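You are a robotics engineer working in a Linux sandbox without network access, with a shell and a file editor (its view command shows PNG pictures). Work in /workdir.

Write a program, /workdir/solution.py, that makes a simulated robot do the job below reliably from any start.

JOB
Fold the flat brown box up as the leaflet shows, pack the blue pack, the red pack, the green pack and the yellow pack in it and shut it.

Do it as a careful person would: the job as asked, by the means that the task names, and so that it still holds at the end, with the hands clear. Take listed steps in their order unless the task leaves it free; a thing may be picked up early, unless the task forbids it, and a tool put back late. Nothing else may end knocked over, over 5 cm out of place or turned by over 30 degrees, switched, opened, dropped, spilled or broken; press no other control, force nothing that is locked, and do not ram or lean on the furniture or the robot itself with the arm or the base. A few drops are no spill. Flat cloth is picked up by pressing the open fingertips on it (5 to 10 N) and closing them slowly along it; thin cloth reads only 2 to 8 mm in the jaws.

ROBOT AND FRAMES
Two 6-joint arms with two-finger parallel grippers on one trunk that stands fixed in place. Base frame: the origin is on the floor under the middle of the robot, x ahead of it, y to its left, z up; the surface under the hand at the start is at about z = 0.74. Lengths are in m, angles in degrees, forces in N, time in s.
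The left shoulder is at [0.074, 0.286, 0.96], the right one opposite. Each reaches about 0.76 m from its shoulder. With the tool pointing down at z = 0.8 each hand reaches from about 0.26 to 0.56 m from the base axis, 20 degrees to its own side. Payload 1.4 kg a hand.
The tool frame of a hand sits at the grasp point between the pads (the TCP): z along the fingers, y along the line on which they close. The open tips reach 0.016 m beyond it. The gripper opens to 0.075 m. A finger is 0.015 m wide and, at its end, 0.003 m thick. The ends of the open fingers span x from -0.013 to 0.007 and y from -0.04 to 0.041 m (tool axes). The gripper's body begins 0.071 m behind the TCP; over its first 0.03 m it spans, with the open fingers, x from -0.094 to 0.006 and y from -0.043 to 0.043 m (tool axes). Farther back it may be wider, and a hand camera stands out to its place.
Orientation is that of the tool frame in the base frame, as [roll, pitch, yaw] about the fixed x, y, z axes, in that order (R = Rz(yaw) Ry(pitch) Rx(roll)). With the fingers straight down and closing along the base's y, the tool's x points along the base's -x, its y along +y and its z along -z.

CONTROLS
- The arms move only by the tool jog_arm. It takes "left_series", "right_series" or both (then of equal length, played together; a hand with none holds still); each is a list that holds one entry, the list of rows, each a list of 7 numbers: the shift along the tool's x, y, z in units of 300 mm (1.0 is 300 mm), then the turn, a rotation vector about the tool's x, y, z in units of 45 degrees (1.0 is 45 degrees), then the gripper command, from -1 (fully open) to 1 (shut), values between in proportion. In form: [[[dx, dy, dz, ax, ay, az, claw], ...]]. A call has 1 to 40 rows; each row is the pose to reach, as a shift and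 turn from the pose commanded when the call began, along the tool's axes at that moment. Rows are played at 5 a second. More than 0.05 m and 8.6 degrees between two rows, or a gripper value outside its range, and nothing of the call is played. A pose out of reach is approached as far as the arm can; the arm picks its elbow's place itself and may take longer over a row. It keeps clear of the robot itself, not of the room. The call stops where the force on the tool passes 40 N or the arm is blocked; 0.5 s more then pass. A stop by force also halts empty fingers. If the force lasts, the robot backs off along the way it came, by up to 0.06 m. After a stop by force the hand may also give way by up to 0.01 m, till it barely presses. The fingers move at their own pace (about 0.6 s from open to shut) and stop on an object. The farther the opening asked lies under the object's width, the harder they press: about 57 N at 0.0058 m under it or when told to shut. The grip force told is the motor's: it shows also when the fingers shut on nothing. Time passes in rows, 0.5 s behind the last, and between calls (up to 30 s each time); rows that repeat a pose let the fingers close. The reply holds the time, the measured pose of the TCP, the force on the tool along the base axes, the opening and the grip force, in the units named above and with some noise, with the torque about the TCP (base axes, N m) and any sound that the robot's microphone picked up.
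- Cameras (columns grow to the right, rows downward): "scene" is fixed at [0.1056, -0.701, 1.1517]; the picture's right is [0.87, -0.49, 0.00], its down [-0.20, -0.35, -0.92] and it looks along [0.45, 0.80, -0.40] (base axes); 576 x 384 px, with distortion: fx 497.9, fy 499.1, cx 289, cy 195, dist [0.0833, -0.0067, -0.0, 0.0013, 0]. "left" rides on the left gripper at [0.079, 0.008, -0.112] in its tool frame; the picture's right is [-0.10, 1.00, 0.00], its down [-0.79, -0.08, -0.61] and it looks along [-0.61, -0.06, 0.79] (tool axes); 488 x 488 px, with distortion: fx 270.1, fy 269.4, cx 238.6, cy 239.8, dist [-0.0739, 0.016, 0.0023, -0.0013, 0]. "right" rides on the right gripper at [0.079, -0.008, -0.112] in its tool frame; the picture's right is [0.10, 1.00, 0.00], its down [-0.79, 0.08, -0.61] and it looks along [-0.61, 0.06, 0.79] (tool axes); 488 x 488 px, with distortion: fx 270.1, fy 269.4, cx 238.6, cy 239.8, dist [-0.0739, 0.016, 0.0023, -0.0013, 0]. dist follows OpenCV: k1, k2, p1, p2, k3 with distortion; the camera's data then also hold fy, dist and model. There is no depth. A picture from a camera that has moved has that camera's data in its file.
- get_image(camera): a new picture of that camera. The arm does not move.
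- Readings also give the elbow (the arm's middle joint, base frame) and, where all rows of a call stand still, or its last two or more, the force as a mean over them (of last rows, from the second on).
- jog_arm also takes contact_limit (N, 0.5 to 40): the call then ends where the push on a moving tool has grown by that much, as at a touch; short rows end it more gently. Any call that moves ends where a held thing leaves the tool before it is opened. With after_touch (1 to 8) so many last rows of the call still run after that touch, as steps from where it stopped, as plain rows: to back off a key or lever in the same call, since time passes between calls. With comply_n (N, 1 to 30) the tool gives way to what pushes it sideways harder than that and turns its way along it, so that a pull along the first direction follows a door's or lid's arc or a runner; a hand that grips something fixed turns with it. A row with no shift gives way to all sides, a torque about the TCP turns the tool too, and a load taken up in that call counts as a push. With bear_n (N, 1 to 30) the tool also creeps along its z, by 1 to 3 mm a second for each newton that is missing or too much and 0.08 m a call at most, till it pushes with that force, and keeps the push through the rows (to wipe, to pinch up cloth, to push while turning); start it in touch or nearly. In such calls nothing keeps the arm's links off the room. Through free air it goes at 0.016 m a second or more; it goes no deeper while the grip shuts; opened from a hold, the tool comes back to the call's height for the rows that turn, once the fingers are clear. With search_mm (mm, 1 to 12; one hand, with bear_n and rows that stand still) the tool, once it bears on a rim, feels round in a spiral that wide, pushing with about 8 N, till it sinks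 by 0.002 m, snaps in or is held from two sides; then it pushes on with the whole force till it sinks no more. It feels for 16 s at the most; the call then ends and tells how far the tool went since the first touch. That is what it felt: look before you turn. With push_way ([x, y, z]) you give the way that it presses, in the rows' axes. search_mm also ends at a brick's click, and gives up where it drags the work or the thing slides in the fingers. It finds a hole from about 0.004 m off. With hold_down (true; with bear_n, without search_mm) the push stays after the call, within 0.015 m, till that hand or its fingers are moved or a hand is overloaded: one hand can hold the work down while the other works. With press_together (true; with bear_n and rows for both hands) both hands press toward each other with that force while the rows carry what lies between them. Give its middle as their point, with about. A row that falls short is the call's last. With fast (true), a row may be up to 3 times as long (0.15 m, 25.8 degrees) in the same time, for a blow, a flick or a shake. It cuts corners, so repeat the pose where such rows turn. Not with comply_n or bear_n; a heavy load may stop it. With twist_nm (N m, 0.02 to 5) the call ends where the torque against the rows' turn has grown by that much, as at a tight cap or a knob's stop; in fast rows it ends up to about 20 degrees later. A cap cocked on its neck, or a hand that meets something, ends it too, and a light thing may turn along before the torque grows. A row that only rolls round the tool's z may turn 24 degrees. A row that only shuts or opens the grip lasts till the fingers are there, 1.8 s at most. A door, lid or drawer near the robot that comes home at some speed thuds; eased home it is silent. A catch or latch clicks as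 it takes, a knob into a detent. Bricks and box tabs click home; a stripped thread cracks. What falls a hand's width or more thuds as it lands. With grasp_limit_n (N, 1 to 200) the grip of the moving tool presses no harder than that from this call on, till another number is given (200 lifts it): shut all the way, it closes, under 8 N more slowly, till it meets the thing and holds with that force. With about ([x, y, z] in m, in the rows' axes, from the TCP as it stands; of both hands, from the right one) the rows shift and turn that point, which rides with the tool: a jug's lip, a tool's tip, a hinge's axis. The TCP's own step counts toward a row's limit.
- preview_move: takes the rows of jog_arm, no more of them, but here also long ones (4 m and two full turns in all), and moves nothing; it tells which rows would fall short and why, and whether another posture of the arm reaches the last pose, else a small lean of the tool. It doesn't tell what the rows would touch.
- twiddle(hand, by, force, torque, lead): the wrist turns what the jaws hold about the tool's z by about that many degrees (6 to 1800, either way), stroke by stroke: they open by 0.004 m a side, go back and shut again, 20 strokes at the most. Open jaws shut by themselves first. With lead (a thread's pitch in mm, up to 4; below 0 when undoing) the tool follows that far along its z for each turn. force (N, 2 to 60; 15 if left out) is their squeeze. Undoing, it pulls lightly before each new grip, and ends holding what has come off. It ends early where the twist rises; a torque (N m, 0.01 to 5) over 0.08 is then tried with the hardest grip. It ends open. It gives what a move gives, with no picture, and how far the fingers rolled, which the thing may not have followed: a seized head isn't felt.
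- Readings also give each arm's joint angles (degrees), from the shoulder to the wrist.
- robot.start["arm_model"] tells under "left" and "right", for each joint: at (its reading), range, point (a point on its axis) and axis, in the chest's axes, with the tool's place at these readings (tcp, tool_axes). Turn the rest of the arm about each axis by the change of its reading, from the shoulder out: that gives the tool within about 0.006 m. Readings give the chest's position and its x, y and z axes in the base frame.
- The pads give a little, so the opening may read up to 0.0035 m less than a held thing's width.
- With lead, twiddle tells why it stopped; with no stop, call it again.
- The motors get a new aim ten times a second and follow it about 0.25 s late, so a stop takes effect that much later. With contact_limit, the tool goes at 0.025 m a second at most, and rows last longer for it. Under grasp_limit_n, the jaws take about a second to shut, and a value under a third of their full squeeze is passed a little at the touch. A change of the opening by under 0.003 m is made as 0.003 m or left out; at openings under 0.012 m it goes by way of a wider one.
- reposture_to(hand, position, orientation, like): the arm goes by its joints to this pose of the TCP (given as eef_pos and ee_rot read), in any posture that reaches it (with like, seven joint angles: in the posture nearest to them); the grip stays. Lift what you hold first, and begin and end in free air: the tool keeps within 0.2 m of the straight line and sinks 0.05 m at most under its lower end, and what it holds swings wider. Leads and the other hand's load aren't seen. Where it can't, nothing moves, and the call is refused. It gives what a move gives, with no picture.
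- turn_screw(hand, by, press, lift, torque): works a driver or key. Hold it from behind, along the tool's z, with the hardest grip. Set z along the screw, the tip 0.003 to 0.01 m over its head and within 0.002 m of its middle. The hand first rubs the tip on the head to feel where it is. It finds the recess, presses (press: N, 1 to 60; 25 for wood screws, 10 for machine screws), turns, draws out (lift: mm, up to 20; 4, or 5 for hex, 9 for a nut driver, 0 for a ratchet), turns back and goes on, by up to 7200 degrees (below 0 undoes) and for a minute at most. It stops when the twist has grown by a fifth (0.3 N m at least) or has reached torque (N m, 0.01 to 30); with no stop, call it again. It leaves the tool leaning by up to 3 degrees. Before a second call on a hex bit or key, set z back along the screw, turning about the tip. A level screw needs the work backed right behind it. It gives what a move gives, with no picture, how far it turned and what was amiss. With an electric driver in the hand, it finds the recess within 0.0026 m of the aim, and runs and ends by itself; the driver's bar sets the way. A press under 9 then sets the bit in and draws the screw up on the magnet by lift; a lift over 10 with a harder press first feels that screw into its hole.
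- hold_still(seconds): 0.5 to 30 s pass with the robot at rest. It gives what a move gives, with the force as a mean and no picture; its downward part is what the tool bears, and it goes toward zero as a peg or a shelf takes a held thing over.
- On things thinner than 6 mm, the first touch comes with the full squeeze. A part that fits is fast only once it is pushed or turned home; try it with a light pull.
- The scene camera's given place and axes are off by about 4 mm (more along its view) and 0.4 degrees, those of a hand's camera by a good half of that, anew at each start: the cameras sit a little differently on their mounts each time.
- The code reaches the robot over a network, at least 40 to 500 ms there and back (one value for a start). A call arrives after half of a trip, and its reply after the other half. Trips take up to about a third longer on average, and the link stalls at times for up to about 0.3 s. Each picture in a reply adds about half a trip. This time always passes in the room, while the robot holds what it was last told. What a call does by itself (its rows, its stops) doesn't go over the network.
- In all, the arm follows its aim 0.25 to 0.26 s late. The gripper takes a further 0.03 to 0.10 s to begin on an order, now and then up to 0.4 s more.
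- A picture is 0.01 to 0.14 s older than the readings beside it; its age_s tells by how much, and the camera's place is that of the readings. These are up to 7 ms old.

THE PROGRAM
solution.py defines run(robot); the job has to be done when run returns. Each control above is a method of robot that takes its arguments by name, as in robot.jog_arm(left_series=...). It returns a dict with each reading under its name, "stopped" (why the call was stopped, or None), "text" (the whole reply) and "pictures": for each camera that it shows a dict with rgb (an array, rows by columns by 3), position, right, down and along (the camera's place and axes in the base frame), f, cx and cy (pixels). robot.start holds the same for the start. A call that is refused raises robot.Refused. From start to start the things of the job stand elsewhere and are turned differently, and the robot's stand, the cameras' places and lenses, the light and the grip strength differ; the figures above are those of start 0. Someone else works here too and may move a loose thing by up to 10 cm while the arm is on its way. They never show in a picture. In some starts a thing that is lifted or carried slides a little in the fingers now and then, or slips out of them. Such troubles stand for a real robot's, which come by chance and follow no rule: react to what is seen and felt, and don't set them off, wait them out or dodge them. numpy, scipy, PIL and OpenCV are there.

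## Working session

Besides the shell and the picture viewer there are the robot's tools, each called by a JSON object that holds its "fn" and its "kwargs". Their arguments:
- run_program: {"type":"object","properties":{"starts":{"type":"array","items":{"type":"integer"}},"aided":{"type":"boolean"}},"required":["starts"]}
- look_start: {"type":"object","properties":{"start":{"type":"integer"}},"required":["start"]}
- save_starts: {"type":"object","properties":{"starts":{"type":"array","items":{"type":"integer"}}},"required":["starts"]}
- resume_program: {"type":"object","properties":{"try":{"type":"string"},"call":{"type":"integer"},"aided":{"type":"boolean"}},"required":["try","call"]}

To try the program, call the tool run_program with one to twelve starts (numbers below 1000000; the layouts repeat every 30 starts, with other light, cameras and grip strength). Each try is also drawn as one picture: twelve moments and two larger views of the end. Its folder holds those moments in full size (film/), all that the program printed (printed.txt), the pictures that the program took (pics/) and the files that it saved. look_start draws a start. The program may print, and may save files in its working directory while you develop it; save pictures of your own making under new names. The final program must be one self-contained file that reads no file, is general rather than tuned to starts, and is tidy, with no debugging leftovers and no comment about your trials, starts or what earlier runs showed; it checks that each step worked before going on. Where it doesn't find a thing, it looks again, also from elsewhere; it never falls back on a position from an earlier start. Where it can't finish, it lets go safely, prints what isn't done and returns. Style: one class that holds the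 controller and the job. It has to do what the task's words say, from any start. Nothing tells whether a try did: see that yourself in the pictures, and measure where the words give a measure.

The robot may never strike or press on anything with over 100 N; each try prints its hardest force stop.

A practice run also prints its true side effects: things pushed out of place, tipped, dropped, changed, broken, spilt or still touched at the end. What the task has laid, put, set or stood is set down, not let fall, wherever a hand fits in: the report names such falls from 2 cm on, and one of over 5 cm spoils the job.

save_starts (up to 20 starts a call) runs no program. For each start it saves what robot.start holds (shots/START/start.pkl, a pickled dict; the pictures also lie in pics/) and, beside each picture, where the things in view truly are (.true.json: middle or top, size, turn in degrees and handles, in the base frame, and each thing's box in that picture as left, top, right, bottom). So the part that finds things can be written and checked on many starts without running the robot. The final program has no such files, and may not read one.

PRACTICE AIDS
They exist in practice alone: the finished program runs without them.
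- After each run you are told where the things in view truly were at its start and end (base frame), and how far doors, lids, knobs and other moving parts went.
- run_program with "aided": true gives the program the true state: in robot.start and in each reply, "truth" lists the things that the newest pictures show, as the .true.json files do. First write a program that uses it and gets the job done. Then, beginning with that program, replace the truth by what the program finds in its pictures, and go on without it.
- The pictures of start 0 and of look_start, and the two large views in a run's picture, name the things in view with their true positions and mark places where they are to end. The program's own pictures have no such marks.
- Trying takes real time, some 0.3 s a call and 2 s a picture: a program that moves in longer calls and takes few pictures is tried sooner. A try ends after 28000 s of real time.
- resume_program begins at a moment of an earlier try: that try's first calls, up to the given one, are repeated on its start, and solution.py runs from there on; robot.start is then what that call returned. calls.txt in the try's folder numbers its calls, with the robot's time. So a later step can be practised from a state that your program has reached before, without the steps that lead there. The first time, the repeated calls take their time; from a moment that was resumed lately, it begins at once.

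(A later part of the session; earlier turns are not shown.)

{"fn": "run_program", "kwargs": {"starts": [2,5,9,12,17,27], "aided": true}}

```text
start 2: the program ran to its end; ended at 1272 s after 571 calls; force stops 10, the hardest at 46 N; side effects: none; picture: runs/075_start2/film.png
truly, at the start (base frame, m): flat brown box middle [0.476, 0.093, 0.741], turned -10.0 degrees; blue pack middle [0.39, -0.184, 0.755], turned -106.0 degrees; flat brown box inside top [0.476, 0.094, 0.743], turned -10.0 degrees; red pack middle [0.357, -0.336, 0.754], turned -83.0 degrees; green pack middle [0.598, -0.235, 0.75], turned -100.0 degrees; yellow pack middle [0.592, -0.311, 0.749], turned -106.0 degrees; flat brown box left front ear middle [0.342, 0.015, 0.741], turned to -0.0 degrees (shut 90.0, open 0.0); flat brown box left side middle [0.359, 0.113, 0.741], turned to 0.0 degrees (shut 90.0, open 0.0); flat brown box left back ear middle [0.375, 0.207, 0.741], turned to 0.0 degrees (shut 90.0, open 0.0); flat brown box front wall middle [0.46, -0.003, 0.741], turned to -0.0 degrees (shut 90.0, open 0.0); flat brown box wall top middle [0.455, -0.028, 0.741], turned to -0.0 degrees (shut 90.0, open 0.0); flat brown box inner wall middle [0.451, -0.053, 0.741], turned to 0.0 degrees (shut 90.0, open 0.0); flat brown box back wall middle [0.492, 0.188, 0.741], turned to -0.0 degrees (shut 90.0, open 0.0); flat brown box left lid wing middle [0.401, 0.299, 0.741], turned to 0.0 degrees (shut 90.0, open 0.0); flat brown box right front ear middle [0.577, -0.025, 0.741], turned to -0.0 degrees (shut 90.0, open 0.0); flat brown box right side middle [0.593, 0.072, 0.741], turned to 0.0 degrees (shut 90.0, open 0.0)
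truly, at the end (base frame, m): blue pack middle [0.363, 0.13, 0.758], turned 166.0 degrees; red pack middle [0.375, 0.172, 0.757], turned -22.0 degrees; yellow pack middle [0.289, 0.192, 0.752], turned -21.0 degrees; flat brown box lid flap middle [0.356, 0.206, 0.926], turned to -6.1 degrees (shut 90.0, open 0.0); flat brown box left lid wing middle [0.258, 0.259, 0.844], turned to 9.6 degrees (shut 90.0, open 0.0); flat brown box lid middle [0.363, 0.231, 0.843], turned to 56.5 degrees (shut 90.0, open 0.0); flat brown box left back ear middle [0.291, 0.242, 0.764], turned to 92.6 degrees (shut 90.0, open 0.0); flat brown box right lid wing middle [0.443, 0.191, 0.84], turned to 103.3 degrees (shut 90.0, open 0.0); flat brown box back wall middle [0.365, 0.24, 0.759], turned to 52.3 degrees (shut 90.0, open 0.0); flat brown box right back ear middle [0.428, 0.204, 0.763], turned to 88.3 degrees (shut 90.0, open 0.0); flat brown box left side middle [0.247, 0.183, 0.764], turned to 88.8 degrees (shut 90.0, open 0.0); flat brown box right side middle [0.432, 0.128, 0.764], turned to 91.9 degrees (shut 90.0, open 0.0); flat brown box wall top middle [0.321, 0.087, 0.788], turned to 72.5 degrees (shut 90.0, open 0.0); flat brown box front wall middle [0.32, 0.084, 0.764], turned to 89.6 degrees (shut 90.0, open 0.0)
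truly, parts that move: flat brown box left front ear turns from 90 (shut) to 0 (open) degrees: -0 at the start, -27.8 to 152 on the way, 89.6 at the end; flat brown box left side turns from 90 (shut) to 0 (open) degrees: 0 at the start, 0 to 148.2 on the way, 88.8 at the end; flat brown box left back ear turns from 90 (shut) to 0 (open) degrees: 0 at the start, -27.9 to 162.7 on the way, 92.6 at the end; flat brown box front wall turns from 90 (shut) to 0 (open) degrees: -0 at the start, -0.1 to 91.5 on the way, 89.6 at the end; flat brown box wall top turns from 90 (shut) to 0 (open) degrees: -0 at the start, -0 to 80.3 on the way, 72.5 at the end; flat brown box inner wall turns from 90 (shut) to 0 (open) degrees: 0 at the start, 0 to 124.1 on the way, 106.2 at the end; flat brown box back wall turns from 90 (shut) to 0 (open) degrees: -0 at the start, -0.6 to 90.6 on the way, 52.3 at the end; flat brown box left lid wing turns from 90 (shut) to 0 (open) degrees: 0 at the start, -17 to 164.8 on the way, 9.6 at the end

start 5: the program ran to its end; ended at 1116 s after 561 calls; force stops 1, the hardest at 45 N; side effects: kit box on the floor; picture: runs/075_start5/film.png
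truly, at the start (base frame, m): flat brown box middle [0.481, 0.143, 0.741], turned 23.0 degrees; blue pack middle [0.4, -0.157, 0.755], turned -110.0 degrees; flat brown box inside top [0.48, 0.144, 0.743], turned 23.0 degrees; red pack middle [0.479, -0.236, 0.754], turned -108.0 degrees; green pack middle [0.584, -0.097, 0.75], turned 63.0 degrees; yellow pack middle [0.575, -0.164, 0.749], turned -110.0 degrees; flat brown box left side middle [0.371, 0.096, 0.741], turned to 0.0 degrees (shut 90.0, open 0.0); flat brown box left back ear middle [0.333, 0.185, 0.741], turned to 0.0 degrees (shut 90.0, open 0.0); flat brown box left front ear middle [0.41, 0.005, 0.741], turned to -0.0 degrees (shut 90.0, open 0.0); flat brown box left lid wing middle [0.305, 0.276, 0.741], turned to 0.0 degrees (shut 90.0, open 0.0); flat brown box back wall middle [0.443, 0.232, 0.741], turned to -0.0 degrees (shut 90.0, open 0.0); flat brown box front wall middle [0.519, 0.054, 0.741], turned to -0.0 degrees (shut 90.0, open 0.0); flat brown box lid middle [0.407, 0.316, 0.741], turned to -0.0 degrees (shut 90.0, open 0.0); flat brown box wall top middle [0.529, 0.03, 0.741], turned to -0.0 degrees (shut 90.0, open 0.0); flat brown box inner wall middle [0.539, 0.007, 0.741], turned to 0.0 degrees (shut 90.0, open 0.0); flat brown box lid flap middle [0.372, 0.396, 0.741], turned to 0.0 degrees (shut 90.0, open 0.0)
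truly, at the end (base frame, m): flat brown box middle [0.252, -0.249, 0.001], turned -147.0 degrees; blue pack middle [0.261, -0.302, 0.018], turned 46.0 degrees; flat brown box inside top [0.253, -0.251, 0.003], turned -147.0 degrees; red pack middle [0.296, -0.309, 0.021], turned 48.0 degrees; green pack middle [0.307, -0.248, 0.013], turned -133.0 degrees; yellow pack middle [0.343, -0.258, 0.013], turned -136.0 degrees
truly, parts that move: flat brown box left side turns from 90 (shut) to 0 (open) degrees: 0 at the start, 0 to 149.2 on the way, 91.7 at the end; flat brown box left back ear turns from 90 (shut) to 0 (open) degrees: 0 at the start, -30.6 to 166.1 on the way, 95.8 at the end; flat brown box left front ear turns from 90 (shut) to 0 (open) degrees: -0 at the start, -30.1 to 144.8 on the way, 89.6 at the end; flat brown box left lid wing turns from 90 (shut) to 0 (open) degrees: 0 at the start, 0 to 172 on the way, 101 at the end; flat brown box back wall turns from 90 (shut) to 0 (open) degrees: -0 at the start, -0.9 to 90.7 on the way, 27 at the end; flat brown box front wall turns from 90 (shut) to 0 (open) degrees: -0 at the start, -0.1 to 92.8 on the way, 89.5 at the end; flat brown box lid turns from 90 (shut) to 0 (open) degrees: -0 at the start, -4.5 to 128.7 on the way, 73.9 at the end; flat brown box wall top turns from 90 (shut) to 0 (open) degrees: -0 at the start, -0 to 79.5 on the way, 77.5 at the end

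start 9: the program ran to its end; ended at 1227 s after 629 calls; force stops 2, the hardest at 42 N; side effects: none; picture: runs/075_start9/film.png
truly, at the start (base frame, m): flat brown box middle [0.475, 0.093, 0.741], turned 9.0 degrees; blue pack middle [0.586, -0.176, 0.755], turned 123.0 degrees; flat brown box inside top [0.474, 0.095, 0.743], turned 9.0 degrees; red pack middle [0.44, -0.226, 0.754], turned -90.0 degrees; green pack middle [0.595, -0.289, 0.75], turned -20.0 degrees; yellow pack middle [0.75, -0.247, 0.749], turned 48.0 degrees; flat brown box left side middle [0.357, 0.075, 0.741], turned to 0.0 degrees (shut 90.0, open 0.0); flat brown box left back ear middle [0.342, 0.17, 0.741], turned to 0.0 degrees (shut 90.0, open 0.0); flat brown box left front ear middle [0.373, -0.024, 0.741], turned to -0.0 degrees (shut 90.0, open 0.0); flat brown box back wall middle [0.46, 0.189, 0.741], turned to -0.0 degrees (shut 90.0, open 0.0); flat brown box front wall middle [0.49, -0.003, 0.741], turned to -0.0 degrees (shut 90.0, open 0.0); flat brown box left lid wing middle [0.337, 0.265, 0.741], turned to 0.0 degrees (shut 90.0, open 0.0); flat brown box wall top middle [0.494, -0.028, 0.741], turned to -0.0 degrees (shut 90.0, open 0.0); flat brown box inner wall middle [0.498, -0.053, 0.741], turned to 0.0 degrees (shut 90.0, open 0.0); flat brown box lid middle [0.445, 0.279, 0.741], turned to -0.0 degrees (shut 90.0, open 0.0); flat brown box right side middle [0.592, 0.112, 0.741], turned to 0.0 degrees (shut 90.0, open 0.0)
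truly, at the end (base frame, m): flat brown box middle [0.432, 0.155, 0.741], turned 4.0 degrees; blue pack middle [0.476, 0.134, 0.758], turned -179.0 degrees; flat brown box inside top [0.432, 0.157, 0.743], turned 4.0 degrees; red pack middle [0.463, 0.166, 0.757], turned 4.0 degrees; green pack middle [0.407, 0.131, 0.753], turned 1.0 degrees; yellow pack middle [0.393, 0.176, 0.752], turned 167.0 degrees; flat brown box lid flap middle [0.42, 0.32, 0.885], turned to -84.0 degrees (shut 90.0, open 0.0); flat brown box left lid wing middle [0.335, 0.265, 0.826], turned to 99.4 degrees (shut 90.0, open 0.0); flat brown box lid middle [0.422, 0.287, 0.82], turned to 63.5 degrees (shut 90.0, open 0.0); flat brown box right lid wing middle [0.512, 0.278, 0.826], turned to 100.2 degrees (shut 90.0, open 0.0); flat brown box left back ear middle [0.349, 0.214, 0.77], turned to 103.5 degrees (shut 90.0, open 0.0); flat brown box back wall middle [0.425, 0.251, 0.747], turned to 14.1 degrees (shut 90.0, open 0.0); flat brown box right back ear middle [0.507, 0.226, 0.77], turned to 103.3 degrees (shut 90.0, open 0.0); flat brown box left side middle [0.33, 0.147, 0.763], turned to 74.6 degrees (shut 90.0, open 0.0); flat brown box right side middle [0.536, 0.163, 0.763], turned to 71.9 degrees (shut 90.0, open 0.0); flat brown box left front ear middle [0.363, 0.073, 0.771], turned to 77.3 degrees (shut 90.0, open 0.0)
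truly, parts that move: flat brown box left side turns from 90 (shut) to 0 (open) degrees: 0 at the start, 0 to 142.9 on the way, 74.6 at the end; flat brown box left back ear turns from 90 (shut) to 0 (open) degrees: 0 at the start, -18.5 to 172 on the way, 103.5 at the end; flat brown box left front ear turns from 90 (shut) to 0 (open) degrees: -0 at the start, -18.5 to 140 on the way, 77.3 at the end; flat brown box back wall turns from 90 (shut) to 0 (open) degrees: -0 at the start, -0.1 to 90.6 on the way, 14.1 at the end; flat brown box front wall turns from 90 (shut) to 0 (open) degrees: -0 at the start, -0.1 to 91.3 on the way, 13.7 at the end; flat brown box left lid wing turns from 90 (shut) to 0 (open) degrees: 0 at the start, 0 to 172 on the way, 99.4 at the end; flat brown box wall top turns from 90 (shut) to 0 (open) degrees: -0 at the start, -0 to 79.6 on the way, 46 at the end; flat brown box inner wall turns from 90 (shut) to 0 (open) degrees: 0 at the start, 0 to 122.1 on the way, 70.6 at the end

start 12: the program ran to its end; ended at 1446 s after 717 calls; force stops 2, the hardest at 41 N; side effects: none; picture: runs/075_start12/film.png
truly, at the start (base frame, m): flat brown box middle [0.434, 0.06, 0.741], turned -6.0 degrees; blue pack middle [0.308, -0.255, 0.755], turned 132.0 degrees; flat brown box inside top [0.434, 0.062, 0.743], turned -6.0 degrees; red pack middle [0.574, -0.11, 0.754], turned 68.0 degrees; green pack middle [0.426, -0.224, 0.75], turned 37.0 degrees; yellow pack middle [0.595, -0.311, 0.749], turned 161.0 degrees; flat brown box left side middle [0.316, 0.073, 0.741], turned to 0.0 degrees (shut 90.0, open 0.0); flat brown box left front ear middle [0.305, -0.025, 0.741], turned to -0.0 degrees (shut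 90.0, open 0.0); flat brown box left back ear middle [0.327, 0.169, 0.741], turned to 0.0 degrees (shut 90.0, open 0.0); flat brown box inner wall middle [0.417, -0.087, 0.741], turned to 0.0 degrees (shut 90.0, open 0.0); flat brown box front wall middle [0.423, -0.036, 0.741], turned to -0.0 degrees (shut 90.0, open 0.0); flat brown box back wall middle [0.445, 0.156, 0.741], turned to -0.0 degrees (shut 90.0, open 0.0); flat brown box wall top middle [0.42, -0.062, 0.741], turned to -0.0 degrees (shut 90.0, open 0.0); flat brown box left lid wing middle [0.347, 0.262, 0.741], turned to 0.0 degrees (shut 90.0, open 0.0); flat brown box lid middle [0.455, 0.247, 0.741], turned to 0.0 degrees (shut 90.0, open 0.0); flat brown box right side middle [0.552, 0.047, 0.741], turned to 0.0 degrees (shut 90.0, open 0.0)
truly, at the end (base frame, m): flat brown box middle [0.28, -0.052, 0.741], turned -41.0 degrees; blue pack middle [0.293, -0.084, 0.758], turned -40.0 degrees; red pack middle [0.326, -0.045, 0.757], turned -39.0 degrees; flat brown box left lid wing middle [0.298, 0.116, 0.836], turned to 70.3 degrees (shut 90.0, open 0.0); flat brown box lid flap middle [0.4, 0.084, 0.899], turned to 56.3 degrees (shut 90.0, open 0.0); flat brown box right side middle [0.353, -0.116, 0.764], turned to 88.7 degrees (shut 90.0, open 0.0); flat brown box wall top middle [0.233, -0.105, 0.787], turned to 77.8 degrees (shut 90.0, open 0.0); flat brown box front wall middle [0.231, -0.108, 0.764], turned to 89.5 degrees (shut 90.0, open 0.0); flat brown box inner wall middle [0.236, -0.103, 0.766], turned to 101.1 degrees (shut 90.0, open 0.0); flat brown box lid middle [0.379, 0.06, 0.825], turned to 20.4 degrees (shut 90.0, open 0.0); flat brown box right back ear middle [0.382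, -0.045, 0.764], turned to 87.1 degrees (shut 90.0, open 0.0); flat brown box left back ear middle [0.273, 0.048, 0.765], turned to 91.4 degrees (shut 90.0, open 0.0); flat brown box right lid wing middle [0.439, -0.01, 0.837], turned to 92.1 degrees (shut 90.0, open 0.0)
truly, parts that move: flat brown box left side turns from 90 (shut) to 0 (open) degrees: 0 at the start, 0 to 149.4 on the way, 88.4 at the end; flat brown box left front ear turns from 90 (shut) to 0 (open) degrees: -0 at the start, -30.7 to 139.1 on the way, 89.9 at the end; flat brown box left back ear turns from 90 (shut) to 0 (open) degrees: 0 at the start, -31.2 to 156.9 on the way, 91.4 at the end; flat brown box inner wall turns from 90 (shut) to 0 (open) degrees: 0 at the start, 0 to 123.3 on the way, 101.1 at the end; flat brown box front wall turns from 90 (shut) to 0 (open) degrees: -0 at the start, -0.2 to 91.4 on the way, 89.5 at the end; flat brown box back wall turns from 90 (shut) to 0 (open) degrees: -0 at the start, -0.3 to 91 on the way, 80.2 at the end; flat brown box wall top turns from 90 (shut) to 0 (open) degrees: -0 at the start, -0 to 79.9 on the way, 77.8 at the end; flat brown box left lid wing turns from 90 (shut) to 0 (open) degrees: 0 at the start, 0 to 160.7 on the way, 70.3 at the end

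start 17: the program ran to its end; ended at 664 s after 273 calls; force stops 0; side effects: none; picture: runs/075_start17/film.png
truly, at the start (base frame, m): flat brown box middle [0.441, 0.08, 0.741], turned 10.0 degrees; blue pack middle [0.666, -0.133, 0.755], turned 75.0 degrees; flat brown box inside top [0.441, 0.081, 0.743], turned 10.0 degrees; red pack middle [0.438, -0.145, 0.754], turned -161.0 degrees; green pack middle [0.532, -0.23, 0.75], turned -23.0 degrees; yellow pack middle [0.305, -0.158, 0.749], turned 62.0 degrees; flat brown box left side middle [0.324, 0.059, 0.741], turned to 0.0 degrees (shut 90.0, open 0.0); flat brown box left back ear middle [0.307, 0.153, 0.741], turned to 0.0 degrees (shut 90.0, open 0.0); flat brown box back wall middle [0.424, 0.175, 0.741], turned to -0.0 degrees (shut 90.0, open 0.0); flat brown box left front ear middle [0.341, -0.039, 0.741], turned to -0.0 degrees (shut 90.0, open 0.0); flat brown box left lid wing middle [0.3, 0.249, 0.741], turned to 0.0 degrees (shut 90.0, open 0.0); flat brown box inner wall middle [0.467, -0.066, 0.741], turned to 0.0 degrees (shut 90.0, open 0.0); flat brown box front wall middle [0.458, -0.015, 0.741], turned to -0.0 degrees (shut 90.0, open 0.0); flat brown box lid middle [0.408, 0.265, 0.741], turned to 0.0 degrees (shut 90.0, open 0.0); flat brown box wall top middle [0.463, -0.041, 0.741], turned to -0.0 degrees (shut 90.0, open 0.0); flat brown box right side middle [0.558, 0.101, 0.741], turned to 0.0 degrees (shut 90.0, open 0.0)
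truly, at the end (base frame, m): flat brown box middle [0.444, 0.285, 0.742], turned 3.0 degrees; blue pack middle [0.666, -0.133, 0.755], turned 75.0 degrees; flat brown box inside top [0.444, 0.287, 0.743], turned 3.0 degrees; red pack middle [0.438, -0.145, 0.754], turned -161.0 degrees; green pack middle [0.532, -0.23, 0.75], turned -23.0 degrees; yellow pack middle [0.305, -0.158, 0.749], turned 62.0 degrees; flat brown box left back ear middle [0.368, 0.354, 0.766], turned to 87.4 degrees (shut 90.0, open 0.0); flat brown box left side middle [0.346, 0.281, 0.764], turned to 85.8 degrees (shut 90.0, open 0.0); flat brown box left lid wing middle [0.326, 0.471, 0.742], turned to 0.1 degrees (shut 90.0, open 0.0); flat brown box back wall middle [0.439, 0.382, 0.742], turned to 0.0 degrees (shut 90.0, open 0.0); flat brown box lid middle [0.435, 0.473, 0.741], turned to 0.0 degrees (shut 90.0, open 0.0); flat brown box left front ear middle [0.377, 0.205, 0.766], turned to 77.7 degrees (shut 90.0, open 0.0); flat brown box right back ear middle [0.54, 0.357, 0.775], turned to 98.7 degrees (shut 90.0, open 0.0); flat brown box lid flap middle [0.431, 0.56, 0.741], turned to 0.0 degrees (shut 90.0, open 0.0); flat brown box right lid wing middle [0.544, 0.481, 0.742], turned to 0.4 degrees (shut 90.0, open 0.0); flat brown box front wall middle [0.448, 0.189, 0.742], turned to -0.0 degrees (shut 90.0, open 0.0)
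truly, parts that move: flat brown box left side turns from 90 (shut) to 0 (open) degrees: 0 at the start, 0 to 149.7 on the way, 85.8 at the end; flat brown box left back ear turns from 90 (shut) to 0 (open) degrees: 0 at the start, -32.3 to 155.2 on the way, 87.4 at the end; flat brown box back wall turns from 90 (shut) to 0 (open) degrees: -0 at the start, -0.1 to 5.5 on the way, 0 at the end; flat brown box left front ear turns from 90 (shut) to 0 (open) degrees: -0 at the start, -31.8 to 140.6 on the way, 77.7 at the end; flat brown box left lid wing turns from 90 (shut) to 0 (open) degrees: 0 at the start, 0 to 0.1 on the way, 0.1 at the end; flat brown box inner wall turns from 90 (shut) to 0 (open) degrees: 0 at the start, 0 to 0.2 on the way, 0.2 at the end; flat brown box front wall turns from 90 (shut) to 0 (open) degrees: -0 at the start, -0.8 to 0.3 on the way, -0 at the end; flat brown box lid turns from 90 (shut) to 0 (open) degrees: 0 at the start, -0.1 to 0.2 on the way, 0 at the end

start 27: the program ran to its end; ended at 1180 s after 550 calls; force stops 0; side effects: none; picture: runs/075_start27/film.png
truly, at the start (base frame, m): flat brown box middle [0.514, 0.248, 0.741], turned -11.0 degrees; blue pack middle [0.428, 0.04, 0.755], turned -4.0 degrees; flat brown box inside top [0.514, 0.249, 0.743], turned -11.0 degrees; red pack middle [0.493, -0.21, 0.754], turned 166.0 degrees; green pack middle [0.577, -0.01, 0.75], turned 101.0 degrees; yellow pack middle [0.672, -0.054, 0.749], turned -38.0 degrees; flat brown box left front ear middle [0.377, 0.174, 0.741], turned to -0.0 degrees (shut 90.0, open 0.0); flat brown box left side middle [0.397, 0.271, 0.741], turned to 0.0 degrees (shut 90.0, open 0.0); flat brown box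 front wall middle [0.495, 0.153, 0.741], turned to -0.0 degrees (shut 90.0, open 0.0); flat brown box left back ear middle [0.416, 0.365, 0.741], turned to 0.0 degrees (shut 90.0, open 0.0); flat brown box wall top middle [0.489, 0.127, 0.741], turned to -0.0 degrees (shut 90.0, open 0.0); flat brown box inner wall middle [0.485, 0.103, 0.741], turned to 0.0 degrees (shut 90.0, open 0.0); flat brown box back wall middle [0.532, 0.343, 0.741], turned to -0.0 degrees (shut 90.0, open 0.0); flat brown box left lid wing middle [0.444, 0.457, 0.741], turned to 0.0 degrees (shut 90.0, open 0.0); flat brown box right front ear middle [0.611, 0.127, 0.741], turned to -0.0 degrees (shut 90.0, open 0.0); flat brown box right side middle [0.63, 0.224, 0.741], turned to 0.0 degrees (shut 90.0, open 0.0)
truly, at the end (base frame, m): flat brown box left back ear middle [0.387, 0.237, 0.764], turned to 89.4 degrees (shut 90.0, open 0.0); flat brown box back wall middle [0.458, 0.232, 0.764], turned to 87.9 degrees (shut 90.0, open 0.0); flat brown box left lid wing middle [0.361, 0.173, 0.766], turned to 99.7 degrees (shut 90.0, open 0.0); flat brown box left side middle [0.353, 0.169, 0.764], turned to 89.6 degrees (shut 90.0, open 0.0); flat brown box lid middle [0.45, 0.164, 0.783], turned to 94.8 degrees (shut 90.0, open 0.0); flat brown box wall top middle [0.44, 0.087, 0.787], turned to 77.4 degrees (shut 90.0, open 0.0); flat brown box inner wall middle [0.441, 0.091, 0.766], turned to 101.5 degrees (shut 90.0, open 0.0); flat brown box front wall middle [0.44, 0.084, 0.764], turned to 89.5 degrees (shut 90.0, open 0.0); flat brown box right side middle [0.545, 0.145, 0.764], turned to 89.7 degrees (shut 90.0, open 0.0)
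truly, parts that move: flat brown box left front ear turns from 90 (shut) to 0 (open) degrees: -0 at the start, -26.1 to 138.4 on the way, 89.6 at the end; flat brown box left side turns from 90 (shut) to 0 (open) degrees: 0 at the start, 0 to 147.3 on the way, 89.6 at the end; flat brown box front wall turns from 90 (shut) to 0 (open) degrees: -0 at the start, -0.1 to 91.5 on the way, 89.5 at the end; flat brown box left back ear turns from 90 (shut) to 0 (open) degrees: 0 at the start, -26.4 to 153.3 on the way, 89.4 at the end; flat brown box wall top turns from 90 (shut) to 0 (open) degrees: -0 at the start, -0 to 79.4 on the way, 77.4 at the end; flat brown box inner wall turns from 90 (shut) to 0 (open) degrees: 0 at the start, 0 to 124.3 on the way, 101.5 at the end; flat brown box back wall turns from 90 (shut) to 0 (open) degrees: -0 at the start, -0.5 to 90.6 on the way, 87.9 at the end; flat brown box left lid wing turns from 90 (shut) to 0 (open) degrees: 0 at the start, 0 to 172 on the way, 99.7 at the end
```

```bash
cd /workdir; ./s 075 'DONE|TROUBLE|Interr|Not done|click' 130 45
```

```text
## runs/075_start12
MARK 20 DONE find the box t 32.5
MARK 77 DONE fold the sides up t 164.5
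MARK 156 DONE fold the ears in t 386.4
MARK 178 DONE clear the table t 434.7
 TROUBLE 244 a move was cut short: out of reach
 TROUBLE 293 a move was cut short: out of reach
 TROUBLE 341 a move was cut short: out of reach
 TROUBLE 400 the inner wall is stuck on the ears
Interrupted, as the front wall does not lock.
 call 464 None ['heard: click, click']
MARK 472 DONE lock the front wall t 935.9
MARK 525 DONE fold the wings and the flap t 1062.4
MARK 555 DONE raise the back wall t 1136.9
MARK 580 DONE pack the blue pack t 1191.5
 TROUBLE 601 the red pack is not where it was put
MARK 603 DONE pack the red pack t 1240.3
MARK 624 DONE pack the green pack t 1284.6
 TROUBLE 645 the yellow pack is not where it was put
MARK 653 DONE pack the yellow pack t 1345.2
 TROUBLE 666 a move was cut short: stopped in row 8 (left hand): the force on the tool passed its limit at 40 N (the readings are 
 TROUBLE 678 a move was cut short: stopped in row 6 (left hand): the force on the tool passed its limit at 41 N (the readings are 
Interrupted, as the box is not to be seen.
 TROUBLE 710 the box is not to be seen
Interrupted, as the left hand cannot look at [ 0.261 -0.094 0.74 ].
 TROUBLE 712 the left hand cannot look at [ 0.261 -0.094 0.74 ]
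Not done: shut the lid.
## runs/075_start17
MARK 20 DONE find the box t 29.4
MARK 82 DONE fold the sides up t 157.7
Interrupted, as the right front ear does not stay folded in.
Interrupted, as the right front ear does not stay folded in.
Not done: fold the ears in, clear the table, lock the front wall, fold the wings and the flap, raise the back wall, pack the blue 
## runs/075_start2
MARK 20 DONE find the box t 34.6
MARK 83 DONE fold the sides up t 184.3
MARK 169 DONE fold the ears in t 442.3
MARK 185 DONE clear the table t 472.9
 call 274 None ['heard: click, click']
MARK 285 DONE lock the front wall t 653.4
MARK 332 DONE fold the wings and the flap t 770.9
MARK 348 DONE raise the back wall t 813.9
MARK 369 DONE pack the blue pack t 862.0
MARK 390 DONE pack the red pack t 913.6
MARK 411 DONE pack the green pack t 963.3
MARK 432 DONE pack the yellow pack t 1012.7
 TROUBLE 500 a move was cut short: stopped in row 11 (left hand): the force on the tool passed its limit at 45 N (the readings are
 TROUBLE 503 a move was cut short: stopped in row 3 (left hand): the force on the tool passed its limit at 40 N (the readings are 
 TROUBLE 507 a move was cut short: stopped in row 13 (left hand): the force on the tool passed its limit at 43 N (the readings are
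 TROUBLE 511 a move was cut short: stopped in row 14 (left hand): the force on the tool passed its limit at 46 N (the readings are
 TROUBLE 515 a move was cut short: stopped in row 14 (left hand): the force on the tool passed its limit at 42 N (the readings are
 TROUBLE 519 a move was cut short: stopped in row 14 (left hand): the force on the tool passed its limit at 44 N (the readings are
 TROUBLE 523 a move was cut short: stopped in row 15 (left hand): the force on the tool passed its limit at 42 N (the readings are
 TROUBLE 527 a move was cut short: stopped in row 15 (left hand): the force on the tool passed its limit at 43 N (the readings are
Interrupted, as the box does not slide into place.
 TROUBLE 539 a move was cut short: stopped in row 11 (left hand): the force on the tool passed its limit at 42 N (the readings are
 TROUBLE 543 a move was cut short: stopped in row 13 (left hand): the force on the tool passed its limit at 44 N (the readings are
Interrupted, as the box is not to be seen.
Not done: shut the lid.
## runs/075_start27
MARK 20 DONE find the box t 31.4
 TROUBLE 39 the left hand does not reach [0.415 0.269 0.801]
 TROUBLE 42 the left hand does not reach [0.415 0.268 0.842]
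 TROUBLE 44 the left hand does not reach [0.415 0.268 0.842]
 TROUBLE 46 the left hand does not reach [0.415 0.268 0.842]
 TROUBLE 48 the left hand does not reach [0.415 0.268 0.842]
 TROUBLE 50 the left hand does not reach [0.415 0.268 0.842]
Interrupted, as the left side does not stay up.
MARK 107 DONE fold the sides up t 201.7
MARK 193 DONE fold the ears in t 445.8
MARK 219 DONE clear the table t 507.6
 call 318 None ['heard: click, click']
MARK 326 DONE lock the front wall t 685.1
MARK 387 DONE fold the wings and the flap t 829.1
MARK 410 DONE raise the back wall t 881.8
MARK 431 DONE pack the blue pack t 928.5
 TROUBLE 452 the red pack is not where it was put
MARK 454 DONE pack the red pack t 978.0
MARK 475 DONE pack the green pack t 1024.7
 TROUBLE 478 the yellow pack is not where it was
MARK 500 DONE pack the yellow pack t 1077.0
MARK 545 DONE shut the lid t 1175.3
## runs/075_start5
MARK 20 DONE find the box t 30.3
MARK 77 DONE fold the sides up t 146.6
MARK 157 DONE fold the ears in t 361.3
MARK 177 DONE clear the table t 404.2
 call 260 None ['heard: click, click']
MARK 268 DONE lock the front wall t 551.2
 TROUBLE 271 a move was cut short: stopped in row 28 (left hand): the arm was blocked (hand on something outside); the commanded p
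MARK 322 DONE fold the wings and the flap t 675.7
MARK 338 DONE raise the back wall t 714.8
MARK 359 DONE pack the blue pack t 759.5
 TROUBLE 380 the red pack is not where it was put
MARK 382 DONE pack the red pack t 806.2
MARK 403 DONE pack the green pack t 849.3
MARK 426 DONE pack the yellow pack t 897.7
 TROUBLE 494 a move was cut short: stopped in row 8 (left hand): the force on the tool passed its limit at 45 N (the readings are 
Interrupted, as the box is not to be seen.
 TROUBLE 542 the box is not to be seen
Interrupted, as the box is not to be seen.
 TROUBLE 556 the left hand cannot look at [0.156 0.119 0.74 ]
Not done: shut the lid.
## runs/075_start9
MARK 20 DONE find the box t 30.3
MARK 82 DONE fold the sides up t 157.2
MARK 161 DONE fold the ears in t 368.9
MARK 171 DONE clear the table t 388.7
 call 246 None ['heard: click, click']
MARK 257 DONE lock the front wall t 524.5
MARK 312 DONE fold the wings and the flap t 648.8
MARK 328 DONE raise the back wall t 687.7
 TROUBLE 343 the blue pack is not where it was
MARK 359 DONE pack the blue pack t 750.6
MARK 380 DONE pack the red pack t 794.1
MARK 401 DONE pack the green pack t 837.9
 TROUBLE 418 the yellow pack is not where it was put
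MARK 448 DONE pack the yellow pack t 939.0
 TROUBLE 457 a move was cut short: stopped in row 31 (left hand): the force on the tool passed its limit at 42 N (the readings are
 TROUBLE 466 a move was cut short: stopped in row 7 (left hand): the force on the tool passed its limit at 40 N (the readings are 
Interrupted, as the box is not to be seen.
Interrupted, as the box is not to be seen.
 TROUBLE 624 the box is not to be seen
Not done: shut the lid.
```

View /workdir/runs/075_start27/film.png

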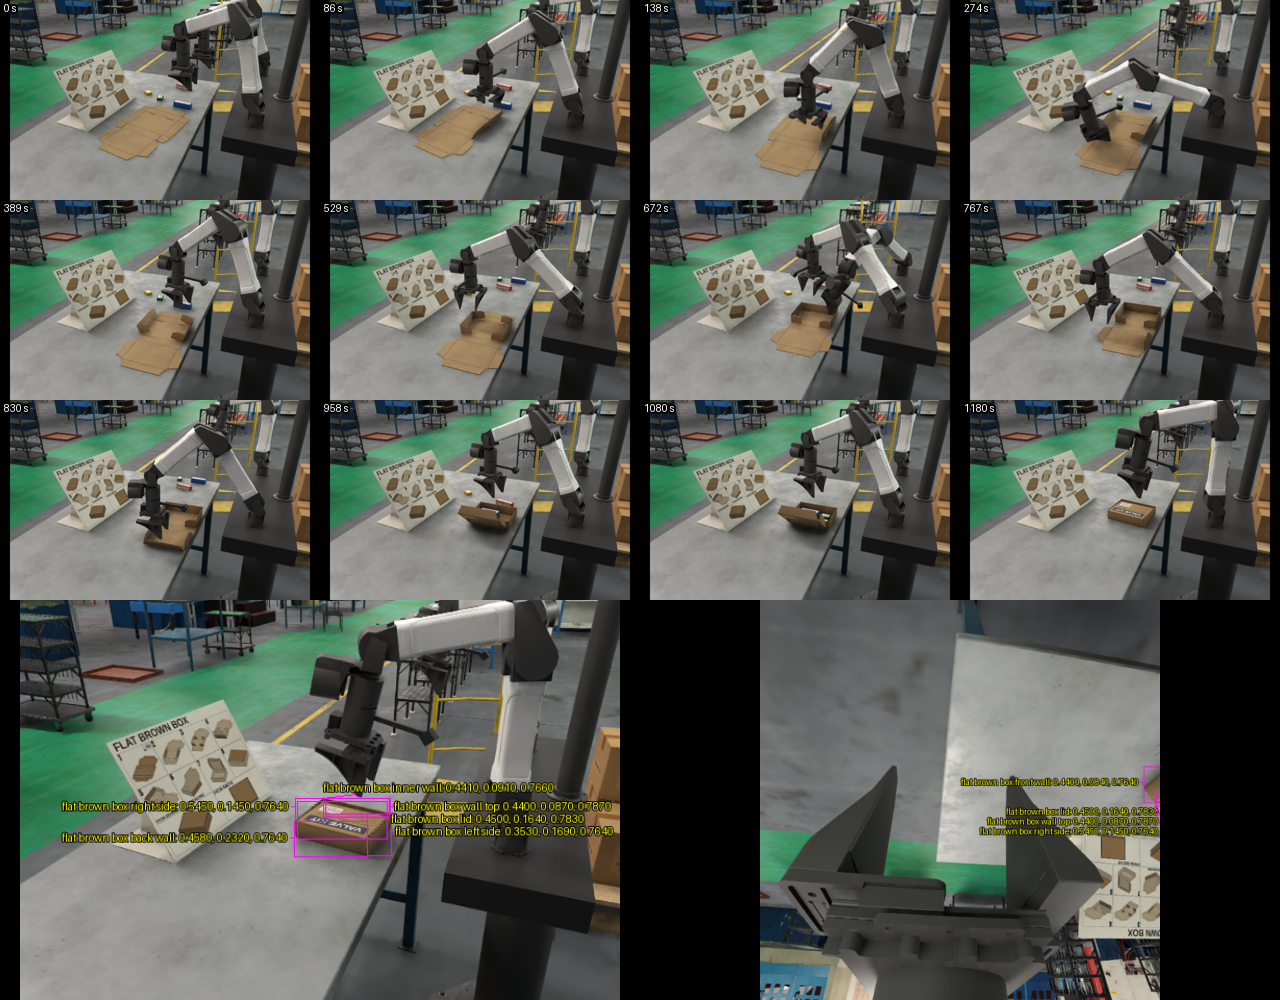

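```bash
cd /workdir; cat > t <<'E'
#!/bin/bash
# t RUN_startS from-regex [lines] [width] [drop]
sed -e "s/, 'stops so far[^']*'//;s/'stops so far[^']*'//" -e 's/  */ /g' -e 's/\[ /[/g' -e 's/ (the readings are from after the stop)//;s/; the commanded pose is now the measured one//' -e 's/ rot \[[^]]*\]//' /workdir/runs/$1/out.txt | grep -vE "^ call [0-9]+ (None \[\]$|stopped)" | sed -n "/$2/,\$p" | grep -vE "${5:-^NOTHING}" | head -${3:-40} | cut -c1-${4:-150}
E
chmod +x t; for s in 27 2 5 9 12; do echo "#### $s"; ./t 075_start$s '= shut' 20; done
```

```text
#### 27
===== shut the lid
MARK 503 before close t 1079.2
braced 505 r tip [-4.9 -79.5 34.9] err [-4.9 -7.5 -12.1] F [-1. -2. 13.] w 6.7 N 4.6
over 508 l tip [-6.1 8.9 71.5] err [-6.1 -6.9 -4.2] F [-0. 0. 2.] w 2.2 N 0.1
 509 true 0.431 0.180 0 LBE 87 LS 90 BW 42 LFE 90 IW 101 WT 78 FW 90 RS 89 RBE 90
before 510 r tip [-1.1 -112.1 68.4] err [0. 0. 0.] F [-3. -2. 0.] w 3.7 N 0.0
folded 511 r tip [2.4 -26.8 93.9] err [2.4 30.2 31.9] F [-2. -2. 1.] w 3.7 N 0.0
 512 true 0.431 0.180 0 LBE 87 LS 90 BW 42 LFE 90 IW 101 WT 78 FW 90 RS 89 RBE 90
entered 513 r tip [6.1 -18.9 86.5] err [6.1 38.1 32.5] F [-0. -0. 1.] w 3.7 N 0.1
 514 true 0.431 0.180 0 LBE 87 LLW 100 LS 90 BW 42 LFE 90 IW 101 WT 78 FW 90 RS 89 RBE 90
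pressed 515 l tip [-38.9 12.9 20.1] err [-38.9 4. -28.3] F [-1. -1. 3.] w 2.1 N 0.0
 516 true 0.431 0.180 0 LBE 87 LLW 100 LS 90 BW 42 LFE 90 IW 101 WT 78 FW 90 RS 89 RBE 90
 524 true 0.431 0.180 0 LBE 87 LLW 100 LS 90 BW 42 LFE 90 IW 101 WT 78 LF 67 FW 90 RFE 90 RS 89 RBE 90 RLW 92
 est [0.89 0.97] [0.428 0.181] -1 FW 90 WT 90 IW 180 BW 41 LF 66 LS 89 LFE 90 LBE 81 LLW 122 RS 89 RFE 90 RBE 90 RLW 93
MARK 524 before close t 1126.5
braced 526 r tip [-13.2 -99.1 -2. ] err [-13.2 -27.1 -49. ] F [1. -1. 10.] w 7.2 N 0.0
over 529 l tip [-6.7 6.7 76.8] err [-6.7 -9.1 1.1] F [1. 0. 4.] w 4.2 N 0.9
 530 true 0.445 0.153 -10 LBE 90 LLW 100 LS 90 BW 90 LID 57 LFE 90 IW 101 WT 78 LF 67 FW 90
before 531 r tip [2.7 -106.2 71.6] err [0. 0. 0.] F [-2. -2. 0.] w 3.0 N 0.2
folded 532 r tip [4.7 -62.4 62.4] err [4.7 -5.4 0.4] F [-2. -8. -3.] w 2.4 N 0.0
#### 2
===== shut the lid
MARK 435 before close t 1015.0
braced 437 r tip [0.3 -79.1 37.4] err [0.3 -7.1 -9.6] F [-1. -3. 13.] w 8.5 N 3.6
over 440 l tip [-3.6 16.9 69.6] err [-3.6 1.1 -6. ] F [1. 3. 3.] w 4.0 N 0.3
 441 true 0.433 0.196 -1 LLW 87 LBE 92 LF 63 IW 100 LID 68 WT 78 LFE 91 FW 90 BW 91 LS 89
before 442 r tip [-1.9 -107.4 66.8] err [0. 0. 0.] F [0. -1. -0.] w 2.7 N 0.2
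folded 443 r tip [0.6 -24.9 100.4] err [0.6 32.1 38.4] F [-3. -3. -1.] w 2.7 N 0.0
 444 true 0.431 0.191 0 LLW 87 LBE 92 LF 63 IW 100 LID 78 WT 78 LFE 90 FW 90 BW 91 LS 89 RS 89 RBE 90
entered 445 r tip [6. -17.6 98.5] err [6. 39.4 44.5] F [0. 0. 0.] w 2.7 N 0.1
 446 true 0.431 0.191 0 LLW 87 LBE 92 LF 14 LID 87 WT 78 LFE 90 FW 90 BW 91 LS 89 RS 89 RBE 90
pressed 447 l tip [-7.4 6.4 49.2] err [-7.4 -2.6 0.8] F [-0. 1. 18.] w 3.5 N 0.1
 448 true 0.431 0.191 0 LLW 87 LBE 92 LF 14 IW 100 LID 87 WT 78 LFE 90 FW 90 BW 91 LS 89 RS 89 RBE 90
 456 true 0.431 0.190 0 LLW 86 LBE 88 LF 37 IW 100 LID 52 WT 78 LFE 90 FW 90 BW 52 LS 89 RFE 90 RS 89 RBE 87 RLW 91
 est [0.83 0.87] [0.426 0.188] 1 FW 90 WT 90 IW 180 BW 60 LID 39 LF 56 LS 91 LFE 90 LBE 83 LLW 143 RS 89 RFE 90 RBE 88 RLW 151
MARK 456 before close t 1065.8
braced 458 r tip [0.4 -79.3 38.9] err [0.4 -7.3 -8.1] F [-2. -3. 14.] w 8.0 N 3.4
over 461 l tip [-6.1 8.7 71.4] err [-6.1 -7.1 -4.3] F [0. -1. 2.] w 4.0 N 0.1
 462 true 0.431 0.190 0 LLW 87 LBE 89 LF 37 LID 76 WT 78 LFE 90 FW 90 BW 85 LS 89 RS 89 RBE 89 RLW 91
before 463 r tip [-3.5 -108.9 65.3] err [0. 0. 0.] F [2. 1. -0.] w 2.5 N 0.1
folded 464 r tip [-2.1 -71.3 53.1] err [-2.1 -14.3 -8.9] F [-1. -8. -4.] w 1.8 N 0.1
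#### 5
===== shut the lid
MARK 429 before close t 899.7
braced 431 r tip [-2.5 -75.9 39.8] err [-2.5 -3.9 -7.2] F [-3. -4. 16.] w 6.7 N 3.8
over 434 l tip [-4.4 12.3 73. ] err [-4.4 -3.6 -2.7] F [-0. 2. 3.] w 4.1 N 0.1
 435 true 0.433 0.185 -5 LF 63 LID 66 LLW 101 RLW 92 BW 91 LBE 93 LFE 90 IW 101 LS 89 FW 91 WT 78
before 436 r tip [1.9 -102.2 73.3] err [0. 0. 0.] F [-3. -2. 1.] w 1.9 N 0.1
folded 437 r tip [-2.4 -25.5 96.3] err [-2.4 31.5 34.3] F [-3. -1. -1.] w 1.9 N 0.0
 438 true 0.434 0.190 -3 LF 63 LID 77 LLW 101 RLW 92 BW 91 LBE 90 LFE 90 RBE 90 IW 101 LS 89 FW 90 WT 78
entered 439 r tip [0.2 -17.6 81.9] err [0.2 39.4 27.9] F [0. 0. 0.] w 1.9 N 0.0
 440 true 0.434 0.190 -3 LF 15 LID 87 LLW 101 RLW 92 BW 91 LBE 90 LFE 90 RBE 90 IW 101 LS 89 FW 90 WT 78
pressed 441 l tip [-4.3 7.1 50.5] err [-4.3 -1.9 2.1] F [-0. 1. 17.] w 3.5 N 0.1
 442 true 0.434 0.190 -3 LF 15 LID 87 LLW 101 RLW 92 BW 91 LBE 90 LFE 90 RBE 90 IW 101 LS 89 FW 90 WT 78
 450 true 0.434 0.189 -2 LF 40 LID 52 LLW 101 RLW 92 BW 52 LBE 88 LFE 90 RBE 89 IW 101 LS 89 FW 90 WT 78 RFE 90 RS 89
 est [0.7 0.93] [0.432 0.188] -2 FW 90 WT 90 IW 180 BW 54 LID 49 LF 50 LS 88 LFE 90 LBE 83 LLW 92 RS 90 RFE 90 RBE 94 RLW 93
MARK 450 before close t 947.1
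braced 452 r tip [-1.4 -77.8 39. ] err [-1.4 -5.8 -8. ] F [-2. -3. 15.] w 8.6 N 4.2
over 455 l tip [-2.8 9.3 72.9] err [-2.7 -6.6 -2.8] F [0. 1. 2.] w 2.4 N 0.0
 456 true 0.434 0.189 -2 LF 40 LID 75 LLW 100 RLW 92 BW 85 LBE 89 LFE 90 RBE 90 IW 101 LS 89 FW 90 WT 78
before 457 r tip [3.1 -102.2 74.3] err [0. 0. 0.] F [-2. -2. 0.] w 3.5 N 0.1
folded 458 r tip [3.4 -21.1 97.5] err [3.4 35.9 35.5] F [-3. -1. 0.] w 3.5 N 0.0
#### 9
===== shut the lid
MARK 451 before close t 940.7
braced 453 r tip [-5.8 -92.8 1.4] err [-5.8 -20.8 -45.6] F [1. -1. 10.] w 6.1 N 0.1
 TROUBLE 457 a move was cut short: stopped in row 31 (left hand): the force on the tool passed its limit at 42 N
 464 true 0.443 0.133 7 LF 23 LLW 100 LFE 90 IW 101 LBE 88 WT 78 RLW 92 BW 77 FW 90 LS 89 RFE 90 RS 89 RBE 88
 est [0.75 0.84] [0.443 0.13 ] 7 FW 90 WT 90 IW 180 BW 91 LID -18 LF 65 LS 93 LFE 90 LBE 89 LLW 110 RS 88 RFE 90 RBE 84 RLW 104
 TROUBLE 466 a move was cut short: stopped in row 7 (left hand): the force on the tool passed its limit at 40 N
Interrupted, as the box is not to be seen.
gripped 495 l tip [-100.9 -7.3 13.7] err [0. 0. 0.] F [-1. 0. 1.] w 2.6 N 25.4
slid 496 l tip [-265. 69. 14.2] err [0. 0. 0.] F [1. -2. -0.] w 2.3 N 30.7
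 499 true 0.434 0.187 -65 LF -7 LLW 89 LFE 90 LID 36 IW 101 LBE 85 WT 78 RLW 92 BW 38 FW 90 LS 90 RFE 90 RS 89 RBE 87
 est [0.85 0.75] [0.431 0.186] -65 FW 90 WT 90 IW 180 BW 48 LID 20 LF 23 LS 90 LFE 90 LBE 85 LLW 102 RS 87 RFE 90 RBE 85 RLW 95
gripped 502 l tip [-99.8 -14.6 16.5] err [0. 0. 0.] F [-0. 0. 3.] w 2.3 N 35.0
slid 503 l tip [-53.3 -94.4 17.7] err [0. 0. 0.] F [1. -0. 1.] w 2.3 N 30.7
 506 true 0.425 0.195 -7 LF -7 LLW 89 LFE 90 LID 36 IW 101 LBE 86 WT 78 RLW 92 BW 38 FW 90 LS 91 RFE 90 RS 89 RBE 87
 est [0.8 0.91] [0.423 0.196] -7 FW 90 WT 90 IW 180 BW 43 LID 29 LF 24 LS 90 LFE 90 LBE 85 LLW 88 RS 87 RFE 90 RBE 85 RLW 94
gripped 509 l tip [-103.4 -0.1 13.2] err [0. 0. 0.] F [-0. 0. 1.] w 2.3 N 39.9
slid 510 l tip [-92. -18.8 15.4] err [0. 0. 0.] F [-1. 0. -0.] w 2.3 N 30.7
 513 true 0.429 0.186 -1 LF -7 LLW 89 LFE 90 LID 35 IW 101 LBE 86 WT 78 RLW 92 BW 38 FW 90 LS 90 RFE 90 RS 89 RBE 87
 est [0.96 0.88] [0.426 0.186] -1 FW 90 WT 90 IW 180 BW 42 LID 27 LF 23 LS 92 LFE 90 LBE 85 LLW 85 RS 88 RFE 90 RBE 84 RLW 94
#### 12
===== shut the lid
MARK 656 before close t 1347.1
braced 658 r tip [-6.1 -94.1 -1. ] err [-6.1 -22.1 -48. ] F [0. -2. 11.] w 6.1 N 0.0
over 661 l tip [-4.2 19.4 88.6] err [-4.2 3.6 13. ] F [-2. 7. 17.] w 3.4 N 0.1
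 662 true 0.426 0.178 2 LLW 79 LF 65 IW 101 WT 78 LID 43 FW 90 LBE 98 BW 91 LS 89 RS 89 RBE 96 RLW 92
before 663 r tip [-3.4 -113.5 60.8] err [0. 0. 0.] F [1. 1. -2.] w 3.8 N 0.0
folded 664 r tip [-1.9 -52.7 70.6] err [-1.9 4.3 8.6] F [-3. -8. -1.] w 3.4 N 0.0
 665 true 0.427 0.177 2 LLW 76 LF 79 IW 101 WT 78 LID 43 LFE 90 FW 90 LBE 100 BW 91 RLW 92
 TROUBLE 666 a move was cut short: stopped in row 8 (left hand): the force on the tool passed its limit at 40 N
 676 true 0.434 0.103 11 LLW 75 LF 65 IW 101 WT 78 LID 30 LFE 90 FW 90 LBE 92 BW 68 RFE 90 LS 88 RS 89 RBE 88 RLW 92
 est [0.84 0.92] [0.439 0.1 ] 11 FW 90 WT 90 IW 180 BW 72 LID 27 LF 68 LS 90 LFE 90 LBE 84 LLW 77 RS 92 RFE 90 RBE 84 RLW 93
 TROUBLE 678 a move was cut short: stopped in row 6 (left hand): the force on the tool passed its limit at 41 N
 680 true 0.405 0.041 1 6 LLW 73 LF 64 IW 101 WT 78 LID 44 LFE 90 FW 90 LBE 92 BW 91 RFE 90 LS 88 RS 89 RBE 90 RLW 92
 est [0.58 0.69] [0.406 0.033] 0 FW 90 WT 90 IW 180 BW 95 LID 35 LF 55 LS 86 LFE 90 LBE 84 LLW 70 RS 88 RFE 90 RBE 85 RLW 93
gripped 683 l tip [-85.4 -10.4 85.2] err [0. 0. 0.] F [1. 2. 10.] w 0.0 N 39.3
slid 684 l tip [-83.9 160.1 10.8] err [0. 0. 0.] F [1. 0. -0.] w 0.0 N 39.2
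Interrupted, as the box is not to be seen.
 TROUBLE 710 the box is not to be seen
Interrupted, as the left hand cannot look at [0.261 -0.094 0.74 ].
 TROUBLE 712 the left hand cannot look at [0.261 -0.094 0.74 ]
```

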